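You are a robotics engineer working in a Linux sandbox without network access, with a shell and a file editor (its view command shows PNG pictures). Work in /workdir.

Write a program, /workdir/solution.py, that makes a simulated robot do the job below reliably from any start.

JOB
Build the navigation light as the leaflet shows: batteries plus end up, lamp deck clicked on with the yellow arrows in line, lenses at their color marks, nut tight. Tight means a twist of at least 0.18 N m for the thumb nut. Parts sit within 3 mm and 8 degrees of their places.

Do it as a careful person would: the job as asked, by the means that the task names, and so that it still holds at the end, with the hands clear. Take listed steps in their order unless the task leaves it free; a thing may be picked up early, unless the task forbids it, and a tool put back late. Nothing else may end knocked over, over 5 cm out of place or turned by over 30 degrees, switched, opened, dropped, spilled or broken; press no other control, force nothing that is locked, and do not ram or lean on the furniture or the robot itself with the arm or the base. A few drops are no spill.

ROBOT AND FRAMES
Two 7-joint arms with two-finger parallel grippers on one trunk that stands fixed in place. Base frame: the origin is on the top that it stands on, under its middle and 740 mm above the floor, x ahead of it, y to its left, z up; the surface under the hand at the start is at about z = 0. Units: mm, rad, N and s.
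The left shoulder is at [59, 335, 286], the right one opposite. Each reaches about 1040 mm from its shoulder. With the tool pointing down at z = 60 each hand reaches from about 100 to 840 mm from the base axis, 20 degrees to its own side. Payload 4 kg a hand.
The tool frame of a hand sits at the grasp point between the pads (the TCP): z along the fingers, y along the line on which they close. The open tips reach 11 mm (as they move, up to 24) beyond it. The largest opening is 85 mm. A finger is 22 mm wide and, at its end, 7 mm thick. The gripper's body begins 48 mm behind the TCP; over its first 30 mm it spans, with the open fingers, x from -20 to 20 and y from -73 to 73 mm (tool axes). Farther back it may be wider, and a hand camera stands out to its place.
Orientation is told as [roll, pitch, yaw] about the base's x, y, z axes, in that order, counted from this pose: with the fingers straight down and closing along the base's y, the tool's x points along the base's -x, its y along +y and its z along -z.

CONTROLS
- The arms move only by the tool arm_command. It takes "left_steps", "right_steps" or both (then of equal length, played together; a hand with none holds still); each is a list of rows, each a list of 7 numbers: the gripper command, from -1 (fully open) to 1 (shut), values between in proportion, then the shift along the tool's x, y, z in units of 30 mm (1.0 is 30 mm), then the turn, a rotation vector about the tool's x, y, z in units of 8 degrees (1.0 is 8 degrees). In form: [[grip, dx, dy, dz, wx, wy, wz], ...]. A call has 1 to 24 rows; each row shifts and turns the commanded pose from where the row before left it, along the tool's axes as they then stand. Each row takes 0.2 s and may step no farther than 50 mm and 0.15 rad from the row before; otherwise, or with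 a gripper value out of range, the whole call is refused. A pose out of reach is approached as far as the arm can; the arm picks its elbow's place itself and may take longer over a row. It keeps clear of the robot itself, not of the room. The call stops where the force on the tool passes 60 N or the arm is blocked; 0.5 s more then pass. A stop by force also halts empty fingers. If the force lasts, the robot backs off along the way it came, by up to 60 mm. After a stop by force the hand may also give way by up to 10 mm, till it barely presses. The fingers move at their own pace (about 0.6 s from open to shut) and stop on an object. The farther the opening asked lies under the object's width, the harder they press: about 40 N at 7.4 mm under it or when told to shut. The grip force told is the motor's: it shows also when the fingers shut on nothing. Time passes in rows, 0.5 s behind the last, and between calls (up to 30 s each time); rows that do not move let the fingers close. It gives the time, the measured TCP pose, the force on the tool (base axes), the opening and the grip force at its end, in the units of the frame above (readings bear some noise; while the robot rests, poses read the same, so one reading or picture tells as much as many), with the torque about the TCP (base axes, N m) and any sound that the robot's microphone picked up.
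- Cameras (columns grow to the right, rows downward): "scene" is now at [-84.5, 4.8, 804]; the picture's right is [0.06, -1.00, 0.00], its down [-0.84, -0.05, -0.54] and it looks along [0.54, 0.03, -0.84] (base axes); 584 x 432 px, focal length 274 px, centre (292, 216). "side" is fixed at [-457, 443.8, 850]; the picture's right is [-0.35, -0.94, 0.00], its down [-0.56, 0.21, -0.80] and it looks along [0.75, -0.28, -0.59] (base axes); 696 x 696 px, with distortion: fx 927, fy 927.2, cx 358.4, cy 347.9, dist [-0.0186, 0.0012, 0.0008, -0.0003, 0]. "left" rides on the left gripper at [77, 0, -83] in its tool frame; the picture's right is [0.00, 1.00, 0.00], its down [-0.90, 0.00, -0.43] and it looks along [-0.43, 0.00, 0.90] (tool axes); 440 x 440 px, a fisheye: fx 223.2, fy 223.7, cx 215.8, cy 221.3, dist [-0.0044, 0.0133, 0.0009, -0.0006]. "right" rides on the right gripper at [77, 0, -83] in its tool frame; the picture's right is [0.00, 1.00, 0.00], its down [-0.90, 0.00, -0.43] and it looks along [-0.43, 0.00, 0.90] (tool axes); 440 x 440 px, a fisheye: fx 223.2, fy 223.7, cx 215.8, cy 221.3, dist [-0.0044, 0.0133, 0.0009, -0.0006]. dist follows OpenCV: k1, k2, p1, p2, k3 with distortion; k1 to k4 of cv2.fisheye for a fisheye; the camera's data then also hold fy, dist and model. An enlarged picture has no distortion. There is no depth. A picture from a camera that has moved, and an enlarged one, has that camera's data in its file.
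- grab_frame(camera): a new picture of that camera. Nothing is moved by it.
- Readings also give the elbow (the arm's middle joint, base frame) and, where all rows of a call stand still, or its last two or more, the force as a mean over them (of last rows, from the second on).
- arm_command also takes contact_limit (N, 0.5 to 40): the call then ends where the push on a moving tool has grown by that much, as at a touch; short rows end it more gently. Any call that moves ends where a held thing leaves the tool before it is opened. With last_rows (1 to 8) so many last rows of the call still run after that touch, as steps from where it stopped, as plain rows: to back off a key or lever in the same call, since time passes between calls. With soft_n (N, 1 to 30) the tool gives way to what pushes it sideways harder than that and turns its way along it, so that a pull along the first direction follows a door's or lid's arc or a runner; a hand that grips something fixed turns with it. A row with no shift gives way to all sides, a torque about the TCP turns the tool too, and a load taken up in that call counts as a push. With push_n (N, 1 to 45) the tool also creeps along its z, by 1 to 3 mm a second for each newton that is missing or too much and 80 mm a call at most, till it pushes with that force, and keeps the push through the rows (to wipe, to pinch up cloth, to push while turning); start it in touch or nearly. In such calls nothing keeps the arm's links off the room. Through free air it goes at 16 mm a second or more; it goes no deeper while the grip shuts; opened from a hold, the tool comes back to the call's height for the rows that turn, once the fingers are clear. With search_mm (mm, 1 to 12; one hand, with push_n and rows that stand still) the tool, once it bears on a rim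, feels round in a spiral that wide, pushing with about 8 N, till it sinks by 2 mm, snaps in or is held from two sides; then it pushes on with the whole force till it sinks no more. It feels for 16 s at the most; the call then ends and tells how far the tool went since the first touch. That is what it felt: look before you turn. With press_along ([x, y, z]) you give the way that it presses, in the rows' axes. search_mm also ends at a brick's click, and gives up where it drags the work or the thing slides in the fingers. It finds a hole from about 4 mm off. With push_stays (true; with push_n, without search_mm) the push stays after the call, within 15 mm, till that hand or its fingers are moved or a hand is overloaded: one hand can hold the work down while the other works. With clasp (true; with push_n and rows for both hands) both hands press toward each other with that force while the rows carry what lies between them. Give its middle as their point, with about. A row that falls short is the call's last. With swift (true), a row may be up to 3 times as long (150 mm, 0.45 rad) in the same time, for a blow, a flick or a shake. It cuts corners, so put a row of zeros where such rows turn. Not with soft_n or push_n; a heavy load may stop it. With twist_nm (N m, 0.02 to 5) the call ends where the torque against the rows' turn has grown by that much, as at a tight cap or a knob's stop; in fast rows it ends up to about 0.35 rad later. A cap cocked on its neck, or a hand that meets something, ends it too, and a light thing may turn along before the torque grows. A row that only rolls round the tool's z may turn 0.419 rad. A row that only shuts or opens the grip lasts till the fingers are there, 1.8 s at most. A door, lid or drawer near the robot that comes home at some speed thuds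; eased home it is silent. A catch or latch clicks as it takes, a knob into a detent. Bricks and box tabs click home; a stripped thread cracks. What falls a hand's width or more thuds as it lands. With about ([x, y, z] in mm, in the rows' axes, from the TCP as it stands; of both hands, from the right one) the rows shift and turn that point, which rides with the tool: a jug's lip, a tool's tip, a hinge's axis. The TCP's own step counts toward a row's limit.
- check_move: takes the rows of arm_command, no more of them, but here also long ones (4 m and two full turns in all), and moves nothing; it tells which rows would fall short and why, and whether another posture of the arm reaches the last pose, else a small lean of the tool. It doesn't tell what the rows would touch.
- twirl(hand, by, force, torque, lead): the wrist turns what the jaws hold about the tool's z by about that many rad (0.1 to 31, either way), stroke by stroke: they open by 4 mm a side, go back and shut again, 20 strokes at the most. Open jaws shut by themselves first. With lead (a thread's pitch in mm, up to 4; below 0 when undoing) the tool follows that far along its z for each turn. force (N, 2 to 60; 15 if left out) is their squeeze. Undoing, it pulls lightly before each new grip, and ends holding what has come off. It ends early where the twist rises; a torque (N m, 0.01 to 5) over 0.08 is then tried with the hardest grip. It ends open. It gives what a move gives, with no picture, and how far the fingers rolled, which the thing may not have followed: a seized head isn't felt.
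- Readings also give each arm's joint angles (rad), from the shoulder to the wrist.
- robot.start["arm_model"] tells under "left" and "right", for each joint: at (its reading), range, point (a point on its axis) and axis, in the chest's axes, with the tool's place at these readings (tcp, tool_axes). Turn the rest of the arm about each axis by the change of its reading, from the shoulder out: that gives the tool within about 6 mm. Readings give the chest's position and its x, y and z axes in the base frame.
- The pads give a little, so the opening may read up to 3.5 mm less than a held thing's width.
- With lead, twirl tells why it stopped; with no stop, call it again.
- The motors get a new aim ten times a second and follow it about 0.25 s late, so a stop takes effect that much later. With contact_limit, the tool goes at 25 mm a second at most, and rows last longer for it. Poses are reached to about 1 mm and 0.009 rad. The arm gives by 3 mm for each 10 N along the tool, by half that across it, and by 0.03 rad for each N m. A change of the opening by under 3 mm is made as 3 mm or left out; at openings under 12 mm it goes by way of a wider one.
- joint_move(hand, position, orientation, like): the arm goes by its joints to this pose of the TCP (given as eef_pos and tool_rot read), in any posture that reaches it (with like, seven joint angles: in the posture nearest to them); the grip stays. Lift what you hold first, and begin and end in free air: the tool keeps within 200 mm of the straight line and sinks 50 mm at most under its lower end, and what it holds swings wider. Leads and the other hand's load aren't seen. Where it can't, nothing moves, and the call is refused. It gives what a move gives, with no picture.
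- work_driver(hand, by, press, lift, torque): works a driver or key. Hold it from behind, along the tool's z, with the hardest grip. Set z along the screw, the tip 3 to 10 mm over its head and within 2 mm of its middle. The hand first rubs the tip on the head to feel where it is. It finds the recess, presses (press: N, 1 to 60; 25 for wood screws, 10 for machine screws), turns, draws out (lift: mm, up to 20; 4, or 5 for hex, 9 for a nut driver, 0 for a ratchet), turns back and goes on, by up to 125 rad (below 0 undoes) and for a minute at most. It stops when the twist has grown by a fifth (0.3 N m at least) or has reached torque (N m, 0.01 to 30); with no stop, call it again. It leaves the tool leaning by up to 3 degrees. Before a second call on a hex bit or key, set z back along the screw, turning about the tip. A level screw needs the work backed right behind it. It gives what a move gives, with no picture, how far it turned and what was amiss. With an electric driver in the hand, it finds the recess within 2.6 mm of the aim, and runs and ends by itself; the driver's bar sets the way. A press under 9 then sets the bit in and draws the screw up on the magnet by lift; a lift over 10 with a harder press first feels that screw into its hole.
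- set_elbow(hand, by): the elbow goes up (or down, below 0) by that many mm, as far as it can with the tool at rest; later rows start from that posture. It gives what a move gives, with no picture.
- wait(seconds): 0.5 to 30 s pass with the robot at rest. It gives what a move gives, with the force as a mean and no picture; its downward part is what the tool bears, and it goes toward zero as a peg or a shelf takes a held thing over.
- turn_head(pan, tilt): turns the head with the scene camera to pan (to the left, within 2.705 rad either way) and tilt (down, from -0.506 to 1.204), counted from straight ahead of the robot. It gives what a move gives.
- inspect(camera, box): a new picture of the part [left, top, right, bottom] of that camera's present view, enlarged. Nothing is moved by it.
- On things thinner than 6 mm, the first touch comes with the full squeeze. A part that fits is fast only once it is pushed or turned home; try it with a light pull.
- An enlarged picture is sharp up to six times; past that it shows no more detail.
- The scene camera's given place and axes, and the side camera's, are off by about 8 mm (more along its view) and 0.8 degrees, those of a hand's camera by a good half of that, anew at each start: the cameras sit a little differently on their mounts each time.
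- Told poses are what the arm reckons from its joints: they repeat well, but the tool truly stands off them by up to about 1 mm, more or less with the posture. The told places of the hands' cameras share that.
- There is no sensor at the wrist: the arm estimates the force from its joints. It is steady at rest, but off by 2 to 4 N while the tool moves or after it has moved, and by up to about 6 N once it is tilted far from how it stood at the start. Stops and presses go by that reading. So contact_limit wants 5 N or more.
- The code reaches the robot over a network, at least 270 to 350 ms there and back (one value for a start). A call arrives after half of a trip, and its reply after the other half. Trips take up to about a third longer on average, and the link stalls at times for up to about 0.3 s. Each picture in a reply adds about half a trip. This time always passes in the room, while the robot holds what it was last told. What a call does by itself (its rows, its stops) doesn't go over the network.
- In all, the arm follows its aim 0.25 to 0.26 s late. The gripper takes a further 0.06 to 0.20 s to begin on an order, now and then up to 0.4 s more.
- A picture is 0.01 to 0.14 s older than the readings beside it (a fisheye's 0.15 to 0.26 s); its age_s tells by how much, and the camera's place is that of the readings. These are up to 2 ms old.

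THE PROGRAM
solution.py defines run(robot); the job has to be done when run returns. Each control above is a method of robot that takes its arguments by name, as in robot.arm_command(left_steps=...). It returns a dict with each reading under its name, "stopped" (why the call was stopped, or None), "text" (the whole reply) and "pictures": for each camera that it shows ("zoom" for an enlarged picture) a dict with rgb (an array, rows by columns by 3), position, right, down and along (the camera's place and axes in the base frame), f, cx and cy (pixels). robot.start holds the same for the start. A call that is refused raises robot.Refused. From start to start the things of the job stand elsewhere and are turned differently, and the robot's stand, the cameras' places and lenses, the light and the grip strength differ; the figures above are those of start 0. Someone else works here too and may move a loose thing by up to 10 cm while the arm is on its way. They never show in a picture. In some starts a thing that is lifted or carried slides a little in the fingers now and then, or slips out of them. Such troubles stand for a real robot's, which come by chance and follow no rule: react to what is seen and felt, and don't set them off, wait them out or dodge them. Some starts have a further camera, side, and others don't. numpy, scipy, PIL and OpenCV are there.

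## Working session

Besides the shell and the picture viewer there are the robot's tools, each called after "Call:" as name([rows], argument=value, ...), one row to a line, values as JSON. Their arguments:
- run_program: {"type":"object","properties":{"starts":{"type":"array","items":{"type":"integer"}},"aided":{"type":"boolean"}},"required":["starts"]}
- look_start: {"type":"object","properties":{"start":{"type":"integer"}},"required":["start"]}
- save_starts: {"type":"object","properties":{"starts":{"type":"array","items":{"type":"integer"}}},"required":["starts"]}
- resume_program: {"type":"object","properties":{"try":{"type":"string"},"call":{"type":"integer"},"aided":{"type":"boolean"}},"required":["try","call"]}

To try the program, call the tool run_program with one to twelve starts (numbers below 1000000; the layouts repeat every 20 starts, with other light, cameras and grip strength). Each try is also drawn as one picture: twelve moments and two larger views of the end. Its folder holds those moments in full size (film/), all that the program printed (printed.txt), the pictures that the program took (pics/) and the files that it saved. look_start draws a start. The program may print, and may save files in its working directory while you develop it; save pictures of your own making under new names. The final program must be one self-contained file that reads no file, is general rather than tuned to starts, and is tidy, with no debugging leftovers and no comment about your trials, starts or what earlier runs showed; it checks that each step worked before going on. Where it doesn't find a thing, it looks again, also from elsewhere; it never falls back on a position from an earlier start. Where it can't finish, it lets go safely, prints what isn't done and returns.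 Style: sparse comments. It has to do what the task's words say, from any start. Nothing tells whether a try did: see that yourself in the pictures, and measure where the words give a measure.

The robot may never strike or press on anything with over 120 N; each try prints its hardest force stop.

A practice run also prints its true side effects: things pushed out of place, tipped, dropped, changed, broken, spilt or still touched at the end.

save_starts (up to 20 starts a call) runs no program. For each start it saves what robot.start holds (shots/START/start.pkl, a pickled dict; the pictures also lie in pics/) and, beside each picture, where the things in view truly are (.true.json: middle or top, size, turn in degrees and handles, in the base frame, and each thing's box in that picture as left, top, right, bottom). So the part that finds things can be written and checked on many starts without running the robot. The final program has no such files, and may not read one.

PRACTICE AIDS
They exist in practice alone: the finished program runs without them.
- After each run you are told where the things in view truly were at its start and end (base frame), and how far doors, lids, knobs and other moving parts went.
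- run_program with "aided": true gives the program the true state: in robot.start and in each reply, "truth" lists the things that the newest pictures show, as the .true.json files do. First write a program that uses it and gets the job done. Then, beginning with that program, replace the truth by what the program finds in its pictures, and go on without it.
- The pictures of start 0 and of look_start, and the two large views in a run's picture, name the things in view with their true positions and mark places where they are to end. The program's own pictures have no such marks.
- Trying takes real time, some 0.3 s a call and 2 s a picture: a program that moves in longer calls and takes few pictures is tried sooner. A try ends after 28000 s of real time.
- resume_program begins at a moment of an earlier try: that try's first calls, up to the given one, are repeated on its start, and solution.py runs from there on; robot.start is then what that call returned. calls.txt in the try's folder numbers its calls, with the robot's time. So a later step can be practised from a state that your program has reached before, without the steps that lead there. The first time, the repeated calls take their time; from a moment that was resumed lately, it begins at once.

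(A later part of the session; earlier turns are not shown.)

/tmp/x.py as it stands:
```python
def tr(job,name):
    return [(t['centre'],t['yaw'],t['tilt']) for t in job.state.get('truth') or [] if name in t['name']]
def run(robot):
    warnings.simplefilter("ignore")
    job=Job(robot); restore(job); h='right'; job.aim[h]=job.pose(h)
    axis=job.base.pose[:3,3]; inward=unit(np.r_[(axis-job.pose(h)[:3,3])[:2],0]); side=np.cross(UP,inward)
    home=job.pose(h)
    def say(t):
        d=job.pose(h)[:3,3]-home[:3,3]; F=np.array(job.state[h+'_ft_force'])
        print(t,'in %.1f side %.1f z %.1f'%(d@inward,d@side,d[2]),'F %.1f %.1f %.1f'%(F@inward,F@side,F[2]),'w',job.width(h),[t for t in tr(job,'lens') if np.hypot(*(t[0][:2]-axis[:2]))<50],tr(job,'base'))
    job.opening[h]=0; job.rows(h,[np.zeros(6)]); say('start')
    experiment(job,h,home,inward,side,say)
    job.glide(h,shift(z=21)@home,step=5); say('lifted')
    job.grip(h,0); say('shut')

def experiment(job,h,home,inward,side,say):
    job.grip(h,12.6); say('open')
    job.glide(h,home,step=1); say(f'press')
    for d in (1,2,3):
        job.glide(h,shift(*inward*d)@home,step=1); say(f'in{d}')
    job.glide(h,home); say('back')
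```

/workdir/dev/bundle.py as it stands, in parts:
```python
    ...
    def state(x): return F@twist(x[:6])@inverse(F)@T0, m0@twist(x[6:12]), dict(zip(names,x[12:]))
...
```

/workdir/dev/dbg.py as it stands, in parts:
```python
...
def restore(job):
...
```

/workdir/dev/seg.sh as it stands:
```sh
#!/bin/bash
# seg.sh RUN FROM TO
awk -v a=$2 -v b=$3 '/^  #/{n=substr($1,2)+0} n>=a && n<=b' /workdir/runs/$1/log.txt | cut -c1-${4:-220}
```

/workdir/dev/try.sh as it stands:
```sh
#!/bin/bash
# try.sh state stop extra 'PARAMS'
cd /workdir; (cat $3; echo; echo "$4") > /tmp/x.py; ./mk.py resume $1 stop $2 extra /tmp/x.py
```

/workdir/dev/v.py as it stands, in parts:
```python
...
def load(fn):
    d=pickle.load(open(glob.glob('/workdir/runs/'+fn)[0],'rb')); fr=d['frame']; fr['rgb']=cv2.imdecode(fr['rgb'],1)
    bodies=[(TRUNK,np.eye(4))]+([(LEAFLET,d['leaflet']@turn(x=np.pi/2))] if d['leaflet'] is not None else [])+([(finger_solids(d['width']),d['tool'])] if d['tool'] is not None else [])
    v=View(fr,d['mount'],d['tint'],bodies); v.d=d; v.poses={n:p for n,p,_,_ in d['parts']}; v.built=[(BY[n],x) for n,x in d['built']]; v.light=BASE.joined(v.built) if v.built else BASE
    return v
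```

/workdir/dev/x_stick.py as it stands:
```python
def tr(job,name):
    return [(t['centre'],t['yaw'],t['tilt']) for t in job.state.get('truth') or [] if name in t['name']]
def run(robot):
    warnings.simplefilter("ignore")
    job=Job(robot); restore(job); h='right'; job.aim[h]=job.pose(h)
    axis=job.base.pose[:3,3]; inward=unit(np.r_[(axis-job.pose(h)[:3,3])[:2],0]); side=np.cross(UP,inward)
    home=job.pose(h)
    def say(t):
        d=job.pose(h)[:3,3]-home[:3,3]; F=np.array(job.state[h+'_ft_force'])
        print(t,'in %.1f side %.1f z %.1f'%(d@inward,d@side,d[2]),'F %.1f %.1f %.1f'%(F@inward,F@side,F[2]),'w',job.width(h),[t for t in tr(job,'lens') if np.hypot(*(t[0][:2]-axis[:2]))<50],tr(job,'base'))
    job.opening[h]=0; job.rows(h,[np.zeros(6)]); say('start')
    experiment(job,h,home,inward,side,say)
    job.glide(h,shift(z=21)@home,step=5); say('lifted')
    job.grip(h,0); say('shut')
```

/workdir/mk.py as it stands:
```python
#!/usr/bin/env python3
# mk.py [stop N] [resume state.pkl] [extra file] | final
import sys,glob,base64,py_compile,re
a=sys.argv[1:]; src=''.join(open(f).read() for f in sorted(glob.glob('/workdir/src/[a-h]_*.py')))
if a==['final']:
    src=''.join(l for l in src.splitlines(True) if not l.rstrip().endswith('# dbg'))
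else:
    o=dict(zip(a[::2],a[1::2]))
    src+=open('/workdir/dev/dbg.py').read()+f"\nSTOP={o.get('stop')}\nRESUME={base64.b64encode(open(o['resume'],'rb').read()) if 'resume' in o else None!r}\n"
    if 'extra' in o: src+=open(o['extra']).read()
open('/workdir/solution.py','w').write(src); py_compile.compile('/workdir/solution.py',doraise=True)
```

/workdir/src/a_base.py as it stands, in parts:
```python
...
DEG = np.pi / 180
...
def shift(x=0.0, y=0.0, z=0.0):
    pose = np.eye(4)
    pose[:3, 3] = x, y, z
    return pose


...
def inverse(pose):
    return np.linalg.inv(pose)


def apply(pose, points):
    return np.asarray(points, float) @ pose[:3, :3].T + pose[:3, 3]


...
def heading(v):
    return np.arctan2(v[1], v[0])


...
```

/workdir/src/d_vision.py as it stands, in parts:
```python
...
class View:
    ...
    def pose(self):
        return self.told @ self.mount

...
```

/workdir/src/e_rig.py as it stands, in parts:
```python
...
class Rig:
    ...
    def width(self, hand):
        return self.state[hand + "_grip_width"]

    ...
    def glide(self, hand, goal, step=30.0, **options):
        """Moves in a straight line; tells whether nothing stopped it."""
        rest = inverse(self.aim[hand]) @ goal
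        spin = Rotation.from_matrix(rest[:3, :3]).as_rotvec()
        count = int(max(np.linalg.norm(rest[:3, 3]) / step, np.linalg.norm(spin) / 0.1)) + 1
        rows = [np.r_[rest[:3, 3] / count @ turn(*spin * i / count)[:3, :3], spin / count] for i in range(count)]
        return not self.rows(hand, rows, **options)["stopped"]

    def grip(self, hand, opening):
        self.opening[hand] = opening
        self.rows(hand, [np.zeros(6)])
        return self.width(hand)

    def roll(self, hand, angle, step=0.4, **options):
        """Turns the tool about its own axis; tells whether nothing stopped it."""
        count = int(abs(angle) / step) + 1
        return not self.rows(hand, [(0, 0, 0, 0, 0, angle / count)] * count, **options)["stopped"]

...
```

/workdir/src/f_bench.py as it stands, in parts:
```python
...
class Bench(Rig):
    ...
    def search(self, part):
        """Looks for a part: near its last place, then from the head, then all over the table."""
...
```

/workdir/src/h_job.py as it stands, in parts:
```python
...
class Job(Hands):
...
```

Call:
resume_program(try="033_start48", call=286, aided=true)

```text
start 48: the program ran to its end; ended at 508 s after 9 calls; force stops 0; side effects: none; picture: runs/035_start48/film.png
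truly, at the start (base frame, mm): light base middle [340.0, -183.0, 22.0], turned 167.0 degrees; battery middle [458.0, -71.0, 25.0], turned -93.0 degrees; battery middle [311.0, 160.0, 25.0], turned 106.0 degrees; battery middle [374.0, -80.0, 25.0], turned 18.0 degrees; battery middle [249.0, -11.0, 25.0], turned -105.0 degrees; seal ring middle [186.0, 234.0, 4.0], turned -7.0 degrees; lamp ring middle [430.0, -237.0, 10.0], turned -179.0 degrees; lens segment middle [212.0, -67.0, 18.0], turned 85.0 degrees; lens segment middle [147.0, -8.0, 18.0], turned -107.0 degrees; lens segment middle [292.0, 69.0, 18.0], turned 14.0 degrees; lid middle [433.0, -309.0, 8.0], turned -89.0 degrees; lamp deck middle [184.0, -186.0, 32.0], turned 164.0 degrees; thumb nut middle [307.0, -368.0, 8.0], turned 140.0 degrees; cell block middle [370.0, 68.0, 9.0], turned -90.0 degrees; navigation light leaflet middle [624.0, -24.0, 133.0], turned -91.0 degrees
truly, at the end (base frame, mm): light base middle [340.0, -184.0, 22.0], turned 167.0 degrees; seal ring middle [340.0, -184.0, 28.0], turned 29.0 degrees; lamp ring middle [339.0, -184.0, 90.0], turned -161.0 degrees; lens segment middle [212.0, -67.0, 18.0], turned 85.0 degrees; lens segment middle [320.0, -191.0, 92.0], turned -160.0 degrees; lens segment middle [344.0, -165.0, 92.0], turned 78.0 degrees; lid middle [433.0, -309.0, 8.0], turned -89.0 degrees; lamp deck middle [340.0, -184.0, 84.0], turned 167.0 degrees; thumb nut middle [307.0, -368.0, 8.0], turned 140.0 degrees; cell block middle [370.0, 68.0, 9.0], turned -90.0 degrees; navigation light leaflet middle [624.0, -24.0, 133.0], turned -91.0 degrees
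start in 0.0 side 0.1 z 0.0 F -2.7 0.0 10.7 w 5.6 [([319.0, -192.0, 92.0], -160.0, 0), ([344.0, -165.0, 92.0], 77.0, 0)] [([339.0, -184.0, 22.0], 167.0, 0)]
open in -1.0 side 0.3 z 0.3 F -2.1 0.1 2.3 w 12.4 [([321.0, -191.0, 93.0], -160.0, 3), ([344.0, -165.0, 92.0], 78.0, 0)] [([339.0, -184.0, 22.0], 167.0, 0)]
up in -0.6 side 0.4 z 0.4 F -2.2 0.7 4.7 w 12.4 [([321.0, -191.0, 93.0], -160.0, 4), ([344.0, -165.0, 92.0], 78.0, 0)] [([339.0, -184.0, 22.0], 167.0, 0)]
in1 in -0.6 side 0.4 z 0.4 F -2.1 0.7 4.7 w 12.4 [([321.0, -191.0, 93.0], -160.0, 4), ([344.0, -165.0, 92.0], 78.0, 0)] [([339.0, -184.0, 22.0], 167.0, 0)]
in2 in 0.5 side 0.1 z 1.0 F -2.0 2.0 5.1 w 12.4 [([321.0, -191.0, 93.0], -160.0, 4), ([344.0, -165.0, 93.0], 78.0, 0)] [([340.0, -184.0, 22.0], 167.0, 0)]
in3 in 1.1 side -0.2 z 1.2 F -2.9 1.5 5.5 w 12.4 [([322.0, -191.0, 93.0], -160.0, 1), ([345.0, -165.0, 93.0], 78.0, 1)] [([340.0, -184.0, 23.0], 167.0, 1)]
back in 0.1 side -0.4 z 1.1 F -1.2 1.3 3.0 w 12.8 [([320.0, -191.0, 92.0], -160.0, 0), ([344.0, -165.0, 92.0], 78.0, 0)] [([340.0, -184.0, 22.0], 167.0, 0)]
lifted in -0.1 side -0.9 z 17.7 F -0.3 1.2 -0.6 w 12.8 [([320.0, -191.0, 92.0], -160.0, 0), ([344.0, -165.0, 92.0], 78.0, 0)] [([340.0, -184.0, 22.0], 167.0, 0)]
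shut in -0.1 side -0.9 z 17.4 F -0.4 1.2 -0.5 w 0.0 [([320.0, -191.0, 92.0], -160.0, 0), ([344.0, -165.0, 92.0], 78.0, 0)] [([340.0, -184.0, 22.0], 167.0, 0)]
```

```bash
cd /workdir; cat > /tmp/p.py <<'X'
def experiment(job,h,home,inward,side,say):
    job.grip(h,12.6); say('open')
    job.glide(h,home,step=1); say(f'press')
    for d in (1,2,3):
        job.glide(h,shift(*inward*d)@home,step=1); say(f'in{d}')
    job.glide(h,home); say('back')
X
dev/try.sh runs/033_start58/state_322.pkl 0 dev/x_stick.py "$(cat /tmp/p.py)"
```

```text
(no output)
```

Call:
resume_program(try="033_start58", call=338, aided=true)

```text
start 58: the program ran to its end; ended at 640 s after 9 calls; force stops 0; side effects: nl port is still touched; picture: runs/036_start58/film.png
truly, at the start (base frame, mm): light base middle [259.0, -53.0, 22.0], turned -76.0 degrees; battery middle [383.0, 290.0, 25.0], turned 0.0 degrees; battery middle [368.0, 14.0, 25.0], turned 113.0 degrees; battery middle [434.0, 22.0, 25.0], turned 134.0 degrees; battery middle [208.0, 366.0, 25.0], turned 57.0 degrees; seal ring middle [292.0, 303.0, 4.0], turned 108.0 degrees; lamp ring middle [246.0, -244.0, 10.0], turned 68.0 degrees; lens segment middle [291.0, 74.0, 18.0], turned -25.0 degrees; lens segment middle [422.0, 401.0, 18.0], turned -135.0 degrees; lens segment middle [271.0, 200.0, 18.0], turned 106.0 degrees; lid middle [381.0, -229.0, 8.0], turned -173.0 degrees; lamp deck middle [61.0, -124.0, 32.0], turned -160.0 degrees; thumb nut middle [276.0, -355.0, 8.0], turned 130.0 degrees; navigation light leaflet middle [593.0, 88.0, 133.0], turned -97.0 degrees; cell block middle [370.0, 168.0, 9.0], turned -90.0 degrees
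truly, at the end (base frame, mm): light base middle [258.0, -54.0, 22.0], turned -76.0 degrees; battery middle [247.0, -47.0, 43.0], turned -91.0 degrees; battery middle [266.0, -41.0, 43.0], turned 51.0 degrees; battery middle [251.0, -65.0, 43.0], turned 154.0 degrees; battery middle [271.0, -61.0, 43.0], turned 87.0 degrees; seal ring middle [258.0, -53.0, 28.0], turned 41.0 degrees; lamp ring middle [258.0, -54.0, 90.0], turned 101.0 degrees; lens segment middle [266.0, -34.0, 92.0], turned 70.0 degrees; lens segment middle [273.0, -69.0, 92.0], turned -43.0 degrees; lens segment middle [239.0, -60.0, 92.0], turned -164.0 degrees; lid middle [381.0, -229.0, 8.0], turned -173.0 degrees; lamp deck middle [258.0, -54.0, 84.0], turned -76.0 degrees; thumb nut middle [276.0, -355.0, 8.0], turned 130.0 degrees; cell block middle [370.0, 168.0, 9.0], turned -90.0 degrees; navigation light leaflet middle [593.0, 88.0, 133.0], turned -97.0 degrees
start in 0.0 side 0.0 z 0.0 F 1.3 -0.5 9.0 w 5.8 [([266.0, -33.0, 96.0], 69.0, 1), ([274.0, -67.0, 92.0], -43.0, 0), ([240.0, -57.0, 92.0], -166.0, 0)] [([259.0, -53.0, 22.0], -76.0, 0)]
open in -1.7 side -0.1 z 1.3 F -3.5 -0.6 0.4 w 12.2 [([265.0, -34.0, 97.0], 69.0, 2), ([273.0, -68.0, 92.0], -42.0, 0), ([240.0, -58.0, 92.0], -166.0, 0)] [([259.0, -53.0, 22.0], -76.0, 0)]
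press in -1.6 side -0.0 z 1.3 F -3.5 -0.1 0.0 w 12.2 [([265.0, -34.0, 97.0], 69.0, 2), ([273.0, -68.0, 92.0], -42.0, 0), ([240.0, -58.0, 92.0], -166.0, 0)] [([258.0, -53.0, 22.0], -76.0, 0)]
in1 in -1.6 side 0.1 z 1.3 F -4.2 -1.2 7.9 w 12.2 [([265.0, -34.0, 97.0], 68.0, 1), ([273.0, -68.0, 92.0], -42.0, 0), ([240.0, -58.0, 92.0], -166.0, 0)] [([258.0, -53.0, 22.0], -76.0, 0)]
in2 in -1.4 side 0.0 z 1.3 F -6.5 0.1 7.6 w 12.2 [([265.0, -34.0, 97.0], 68.0, 2), ([273.0, -68.0, 92.0], -42.0, 0), ([240.0, -58.0, 92.0], -166.0, 0)] [([258.0, -53.0, 22.0], -76.0, 0)]
in3 in -1.0 side 0.3 z 1.4 F -7.1 -0.5 7.9 w 11.9 [([265.0, -34.0, 98.0], 68.0, 2), ([273.0, -68.0, 92.0], -43.0, 0), ([240.0, -58.0, 92.0], -166.0, 0)] [([258.0, -53.0, 22.0], -76.0, 0)]
back in -1.3 side 0.2 z 1.3 F -7.5 -1.5 11.9 w 11.9 [([265.0, -34.0, 98.0], 69.0, 2), ([273.0, -68.0, 92.0], -42.0, 0), ([240.0, -58.0, 92.0], -166.0, 0)] [([258.0, -53.0, 22.0], -76.0, 0)]
lifted in 3.9 side -0.7 z 15.5 F -2.6 -0.6 -4.4 w 13.0 [([265.0, -35.0, 93.0], 70.0, 0), ([273.0, -70.0, 92.0], -43.0, 0), ([239.0, -60.0, 92.0], -164.0, 0)] [([258.0, -54.0, 22.0], -76.0, 0)]
shut in 5.3 side -0.3 z 15.6 F -0.6 -1.2 -0.9 w 0.0 [([266.0, -34.0, 92.0], 70.0, 1), ([273.0, -69.0, 92.0], -43.0, 0), ([239.0, -60.0, 92.0], -164.0, 0)] [([258.0, -54.0, 22.0], -76.0, 0)]
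```

```bash
cd /workdir; dev/seg.sh 033_start58 326 333 150; cat > dev/x_creep.py <<'X'
def tr(job,name):
    return [(t['centre'],t['yaw'],t['tilt']) for t in job.state.get('truth') or [] if name in t['name']]
def run(robot):
    warnings.simplefilter("ignore")
    job=Job(robot); restore(job); h='right'; job.aim[h]=job.pose(h); job.opening[h]=24
    def say(t):
        T=job.pose(h); c,y,ti=min(tr(job,'lens'),key=lambda t:np.linalg.norm(t[0]-T[:3,3]))
        print(t,job.state['clock'],'z %.0f'%T[2,3],apply(inverse(T),c).round(1),'yaw %.0f'%(y-heading(T[:3,0])/DEG),ti,'w',job.width(h),job.state[h+'_grip_force'])
    experiment(job,h,say)
X
cat > /tmp/p.py <<'X'
def experiment(job,h,say):
    job.grip(h,0); say('shut')
    job.grip(h,0); say('wait')
    for i in range(4):
        job.glide(h,shift(z=40)@job.aim[h],step=20); say('up')
    for i in range(3):
        job.grip(h,0); say('wait')
    for i in range(3):
        job.roll(h,0.5); say('roll')
    job.glide(h,shift(z=-159)@job.aim[h],step=20); say('down')
    job.grip(h,24); say('open')
    job.glide(h,shift(z=30)@job.aim[h],step=20); say('up')
X
dev/try.sh runs/033_start58/state_322.pkl 0 dev/x_creep.py "$(cat /tmp/p.py)"
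```

```text
  #326 [601.5] arm_c r  p[294.8, 72.4, 81.1] r[0.003, 0.002, -2.012] F[0.4, 1.0, 0.6] Tz0.2 w24.1/0.0  
  #327 [603.8] arm_c r {'contact_limit': 9} p[295.0, 72.8, 48.1] r[0.003, 0.002, -2.012] F[0.4, 0.2, 1.7] Tz0.17 w24.1/0.1  
  #328 [605.2] arm_c r  p[295.0, 72.8, 48.3] r[0.003, 0.002, -2.012] F[0.4, 0.1, 1.7] Tz0.17 w5.8/39.2  
  #329 [607.6] arm_c r  p[294.3, 72.3, 205.7] r[0.003, 0.002, -2.012] F[0.0, 1.7, -0.7] Tz-0.02 w5.8/39.1  
  #330 [614.2] joint r  p[336.8, -55.3, 206.0] r[0.004, 0.001, -0.358] F[-0.3, 0.1, -0.7] Tz0.02 w5.8/38.6  
   measure base 0.80 (259.7 -53.0 -0.0|y13.5 t0.0) was (259.8 -53.1 -0.0|y13.0 t0.0) TRUE d[ 0.8 -0.1 46.2] y-76.0 t0
   grip red lens q0.67 [-2.0 -0.3 -0.1|-0.0 -0.1 -0.3] TRUE d[ 1.2  0.3 -5.4] y69.0 t0
   grip red lens q0.87 [-1.3 0.0 -3.0|-0.0 1.0 -1.2] 
  #333 [618.0] arm_c r  p[266.4, -29.3, 206.0] r[0.002, -0.011, -0.368] F[0.8, 1.4, -1.9] Tz0.08 w5.8/39.0  
```

Call:
resume_program(try="033_start58", call=327, aided=true)

```text
start 58: the program ran to its end; ended at 624 s after 15 calls; force stops 0; side effects: none; picture: runs/037_start58/film.png
truly, at the start (base frame, mm): light base middle [259.0, -53.0, 22.0], turned -76.0 degrees; battery middle [383.0, 290.0, 25.0], turned 0.0 degrees; battery middle [368.0, 14.0, 25.0], turned 113.0 degrees; battery middle [434.0, 22.0, 25.0], turned 134.0 degrees; battery middle [208.0, 366.0, 25.0], turned 57.0 degrees; seal ring middle [292.0, 303.0, 4.0], turned 108.0 degrees; lamp ring middle [246.0, -244.0, 10.0], turned 68.0 degrees; lens segment middle [291.0, 74.0, 18.0], turned -25.0 degrees; lens segment middle [422.0, 401.0, 18.0], turned -135.0 degrees; lens segment middle [271.0, 200.0, 18.0], turned 106.0 degrees; lid middle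 [381.0, -229.0, 8.0], turned -173.0 degrees; lamp deck middle [61.0, -124.0, 32.0], turned -160.0 degrees; thumb nut middle [276.0, -355.0, 8.0], turned 130.0 degrees; navigation light leaflet middle [593.0, 88.0, 133.0], turned -97.0 degrees; cell block middle [370.0, 168.0, 9.0], turned -90.0 degrees
truly, at the end (base frame, mm): light base middle [259.0, -53.0, 22.0], turned -76.0 degrees; battery middle [248.0, -46.0, 43.0], turned -91.0 degrees; battery middle [267.0, -41.0, 43.0], turned 51.0 degrees; battery middle [252.0, -64.0, 43.0], turned 153.0 degrees; battery middle [271.0, -61.0, 43.0], turned 86.0 degrees; seal ring middle [259.0, -53.0, 28.0], turned 40.0 degrees; lamp ring middle [259.0, -53.0, 90.0], turned 101.0 degrees; lens segment middle [298.0, 59.0, 6.0], turned 4.0 degrees; lens segment middle [274.0, -68.0, 92.0], turned -43.0 degrees; lens segment middle [240.0, -57.0, 92.0], turned -166.0 degrees; lid middle [381.0, -229.0, 8.0], turned -173.0 degrees; lamp deck middle [259.0, -53.0, 84.0], turned -77.0 degrees; thumb nut middle [276.0, -355.0, 8.0], turned 130.0 degrees; cell block middle [370.0, 168.0, 9.0], turned -90.0 degrees; navigation light leaflet middle [593.0, 88.0, 133.0], turned -97.0 degrees
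shut 605.2 z 48 [-1.5 -3.9 30.2] yaw -91 0 w 5.8 39.3
wait 606.2 z 48 [-1.5 -3.9 30.2] yaw -91 0 w 5.8 39.0
up 607.7 z 89 [-0.5 -4.1 29.7] yaw -91 0 w 5.8 39.0
up 608.9 z 129 [-1.3 -3.6 30.1] yaw -91 0 w 5.8 39.0
up 610.1 z 169 [-0.5 -3.4 30.2] yaw -91 0 w 5.8 38.9
up 611.5 z 209 [-1.4 -3.8 30.7] yaw -91 0 w 5.8 38.7
wait 612.5 z 208 [-1.4 -3.8 30.3] yaw -91 0 w 5.8 38.8
wait 613.6 z 208 [-1.4 -3.9 30.3] yaw -91 0 w 5.8 38.9
wait 614.6 z 208 [-1.4 -3.8 30.3] yaw -91 0 w 5.8 39.2
roll 615.9 z 208 [-1.2 -3.6 30.5] yaw -91 0 w 5.8 39.0
roll 617.1 z 208 [-0.8 -3.1 29.9] yaw -90 0 w 5.8 38.8
roll 618.2 z 208 [-33.7 136.6 115.9] yaw -156 0 w 0.0 33.2
down 620.7 z 60 [-1.  -3.5 41.8] yaw -74 1 w 0.0 30.3
open 622.9 z 61 [-1.1 -8.  41.3] yaw -74 15 w 24.1 0.1
up 624.2 z 79 [ 6.4 12.4 73.4] yaw -167 90 w 24.1 0.1
```

```bash
cd /workdir; cat > dev/slides.py <<'X'
import sys,re,glob,numpy as np
for d in sorted(sum((glob.glob(f'/workdir/runs/{a}*') for a in sys.argv[1:]),[])):
    L=open(d+'/log.txt').read().split('\n'); out=[]
    for i,l in enumerate(L):
        m=re.match(r'  #(\d+)',l)
        if m: call=m[1]
        if l.startswith('   grip') and 'TRUE' in l:
            v=np.array(re.search(r'TRUE d\[([^\]]*)\]',l)[1].split(),float); t=float(l.split(' t')[-1])
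            if abs(v[2])>1.3 or np.hypot(*v[:2])>2.8 or (t>2 and 'deck' not in l): out.append(f"  #{call} {l[8:l.index('TRUE')]} {v} t{t} || {L[i+1].split(' q')[-1]}")
        if 'slipped' in l: out.append('  '+l)
    print(d[-11:]); print('\n'.join(out))
X
python dev/slides.py 026 032 033
```

```text
026_start21

026_start22
  SETBACK the thumb nut slipped out of the hand
032_start20
  #273 white lens q0.68 [-1.1 0.4 -0.0|0.0 -0.0 0.4]  [ 0.7  0.7 -1.7] t0.0 || 0.76 [-1.1 0.2 -0.9|0.1 0.8 1.1] 
032_start23

032_start25
  #201 lamp deck q0.51 [0.5 1.2 -0.2|0.0 0.3 0.0]  [-1.5 -0.  -2.8] t20.0 || 0.55 [1.8 1.2 -1.0|-0.0 1.2 -0.0] 
  SETBACK the lamp deck slipped out of the hand
  #227 lamp deck q0.51 [0.9 -0.0 -0.1|-0.0 0.1 0.2]  [-1.  -1.2 -2.4] t20.0 || 0.53 [2.0 0.5 -1.3|-0.1 0.9 -0.2] 
  #366 lid q0.79 [0.6 0.5 0.1|-0.0 -0.0 -0.0]  [-1.9 -2.5  0.3] t0.0 || 0.78 [0.6 0.5 0.2|-0.0 -0.1 -0.1] 
032_start30

032_start32
  #107 battery q0.90 [-0.8 -0.6 -0.0|0.0 -0.0 -0.0]  [ 2.1  0.9 -1.5] t0.0 || 0.91 [-0.5 -0.5 -0.6|0.0 -0.2 -0.5] 
  #200 lamp deck q0.34 [1.0 0.2 0.1|-0.0 0.0 0.1]  [ 0.1 -0.5  2. ] t1.0 || 0.43 [-0.8 0.6 2.1|-0.0 0.3 1.3] 
032_start34

033_start44

033_start46

033_start47

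033_start48
  #161 lamp deck q0.54 [1.4 0.0 -0.4|-0.0 0.4 -0.3]  [-0.3 -0.4 -2.1] t1.0 || 0.63 [2.5 0.0 -1.0|0.0 1.0 -0.4] 
  SETBACK the lamp deck slipped out of the hand
  #276 green lens q0.89 [-0.5 0.0 -0.0|-0.0 0.1 -0.3]  [-0.5 -0.9 -1.7] t0.0 || 0.89 [-0.2 0.3 -0.5|0.1 0.1 -1.0] 
  #415 green lens q0.86 [-1.1 -0.2 -0.1|0.1 0.0 -0.5]  [-1.6 -0.3 -0.8] t179.0 || 0.86 [-0.9 -0.1 -0.5|0.0 0.6 -0.7] 
  #429 green lens q0.84 [0.0 0.6 -0.0|-0.0 0.1 0.5]  [-0.7 -0.2  0.4] t180.0 || 0.88 [-0.3 0.3 0.9|-0.0 0.4 2.1] 
033_start49
  #203 lamp deck q0.45 [2.4 -0.8 -0.4|-0.0 0.2 -0.0]  [ 0.2  0.  -2.3] t0.0 || 0.55 [3.3 -0.8 -0.9|-0.0 0.4 -0.1] 
033_start51
  #244 white lens q0.42 [0.3 -0.7 -0.0|0.0 0.1 -0.2]  [-2.9 -1.6 -0.6] t3.0 || 0.40 [-0.0 0.0 0.9|-0.0 1.1 -1.7] 
  #300 red lens q0.71 [-0.5 -2.3 -0.0|0.0 0.1 -0.4]  [ 0.6  0.5 -2.6] t0.0 || 0.77 [-0.1 -1.4 -0.8|0.1 0.3 -3.2] 
  SETBACK the thumb nut slipped out of the hand
  #357 thumb nut q0.62 [-1.0 -0.3 -0.1|0.0 -0.0 0.0]  [-0.1  0.2 -1.4] t90.0 || 0.65 [0.0 -0.4 -1.5|0.0 -0.4 0.5] 
  #372 thumb nut q0.52 [-1.8 0.8 -0.1|-0.0 0.0 -0.0]  [-0.4  0.2 -3.1] t0.0 || 0.80 [0.7 0.7 -3.0|-0.0 1.2 -0.1] 
033_start53

033_start55

033_start56

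033_start57

033_start58
  SETBACK the lamp deck slipped out of the hand
  SETBACK the white lens slipped out of the hand
  SETBACK the green lens slipped out of the hand
  #330 red lens q0.67 [-2.0 -0.3 -0.1|-0.0 -0.1 -0.3]  [ 1.2  0.3 -5.4] t0.0 || 0.87 [-1.3 0.0 -3.0|-0.0 1.0 -1.2] 
033_start59
```

```bash
cd /workdir/dev; python - <<'X'
from v import *
v=load('033_start58/v342_right.pkl'); im=v.rgb[...,::-1]; print(im.shape)
a=cv2.resize(im[110:440,130:330],None,fx=3,fy=3,interpolation=cv2.INTER_CUBIC)
v=load('033_start58/v369_right.pkl'); im=v.rgb[...,::-1]
b=cv2.resize(im[110:308,60:260],None,fx=5,fy=5,interpolation=cv2.INTER_CUBIC)
out=np.hstack([a,b]); cv2.imwrite('../m.png',np.clip(255*(out/255.)**.7,0,255).astype('u1'))
X
ls ../runs/033_start48/o3[4-9]* ../runs/033_start58/o28* ../runs/033_start58/o29*; ls ../*.png ../start0/pics
```

```text
(440, 440, 3)
../runs/033_start48/o340_right_stock.jpg
../runs/033_start48/o343_right_stock.jpg
../runs/033_start48/o347_left_measure.jpg
../runs/033_start48/o349_left_stock.jpg
../runs/033_start48/o352_left_measure.jpg
../runs/033_start48/o354_left_stock.jpg
../runs/033_start48/o357_left_measure.jpg
../runs/033_start48/o359_left_stock.jpg
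../runs/033_start48/o362_left_measure.jpg
../runs/033_start48/o364_left_stock.jpg
../runs/033_start48/o367_left_measure.jpg
../runs/033_start48/o369_left_stock.jpg
../runs/033_start48/o372_left_measure.jpg
../runs/033_start48/o374_left_stock.jpg
../runs/033_start48/o377_left_measure.jpg
../runs/033_start48/o379_left_stock.jpg
../runs/033_start48/o382_left_measure.jpg
../runs/033_start48/o384_left_stock.jpg
../runs/033_start48/o387_left_measure.jpg
../runs/033_start48/o389_left_stock.jpg
../runs/033_start48/o392_left_measure.jpg
../runs/033_start48/o394_left_stock.jpg
../runs/033_start48/o397_left_measure.jpg
../runs/033_start58/o285_left_stock.jpg
../runs/033_start58/o290_right_measure.jpg
../runs/033_start58/o292_right_measure.jpg
../runs/033_start58/o298_right_grip.jpg
../m.png
../m2.png

../start0/pics:
000_left.json
000_left.png
000_right.json
000_right.png
000_scene.json
000_scene.png
000_side.json
000_side.png
```

View /workdir/m.png

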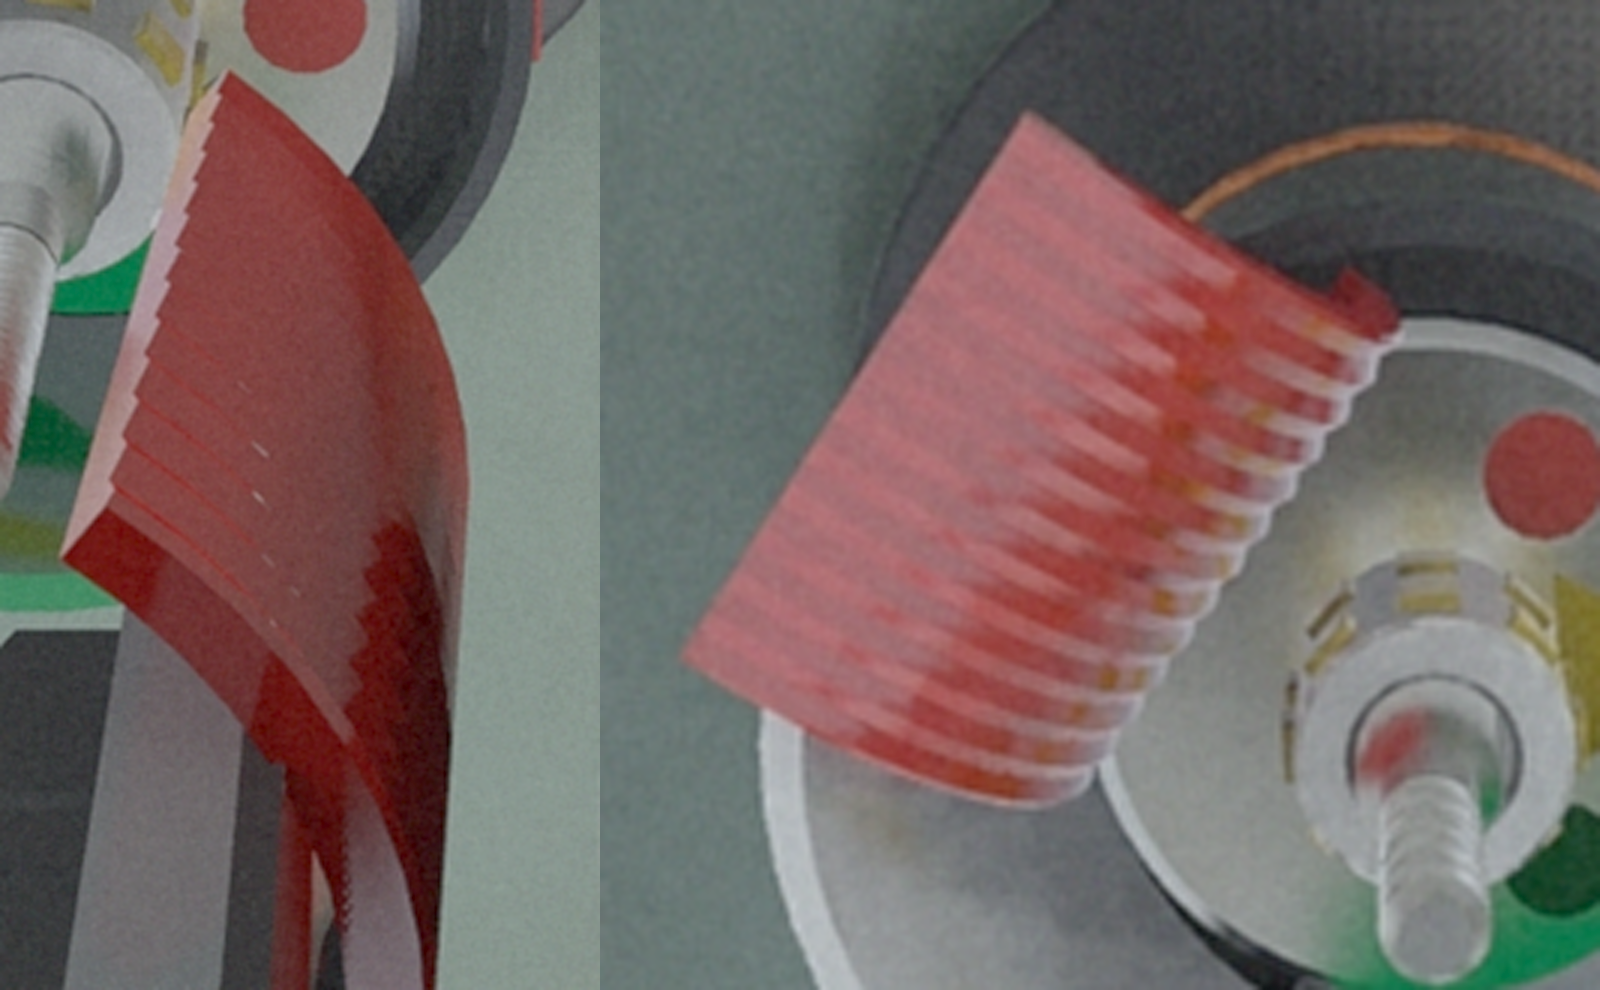

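```bash
cd /workdir; ls runs/033_start48/o4[0-4]*; cd dev; python - <<'X'
from v import *
ims=[]
for f in ('033_start48/v278_right.pkl',glob.glob('/workdir/runs/033_start48/o43*grip.jpg')[0].split('runs/')[1].replace('/o','/v').replace('_grip.jpg','.pkl')):
    v=load(f); im=v.rgb[...,::-1]
    ims.append(cv2.resize(im[60:260,160:290],None,fx=6,fy=5,interpolation=cv2.INTER_CUBIC))
out=np.hstack(ims); cv2.imwrite('../m.png',np.clip(255*(out/255.)**.7,0,255).astype('u1'))
X
```

```text
runs/033_start48/o405_left_stock.jpg
runs/033_start48/o409_right_measure.jpg
runs/033_start48/o416_right_grip.jpg
runs/033_start48/o423_right_measure.jpg
runs/033_start48/o430_right_measure.jpg
runs/033_start48/o431_right_grip.jpg
runs/033_start48/o442_right_measure.jpg
runs/033_start48/o443_right_confirm.jpg
runs/033_start48/o446_right_measure.jpg
```

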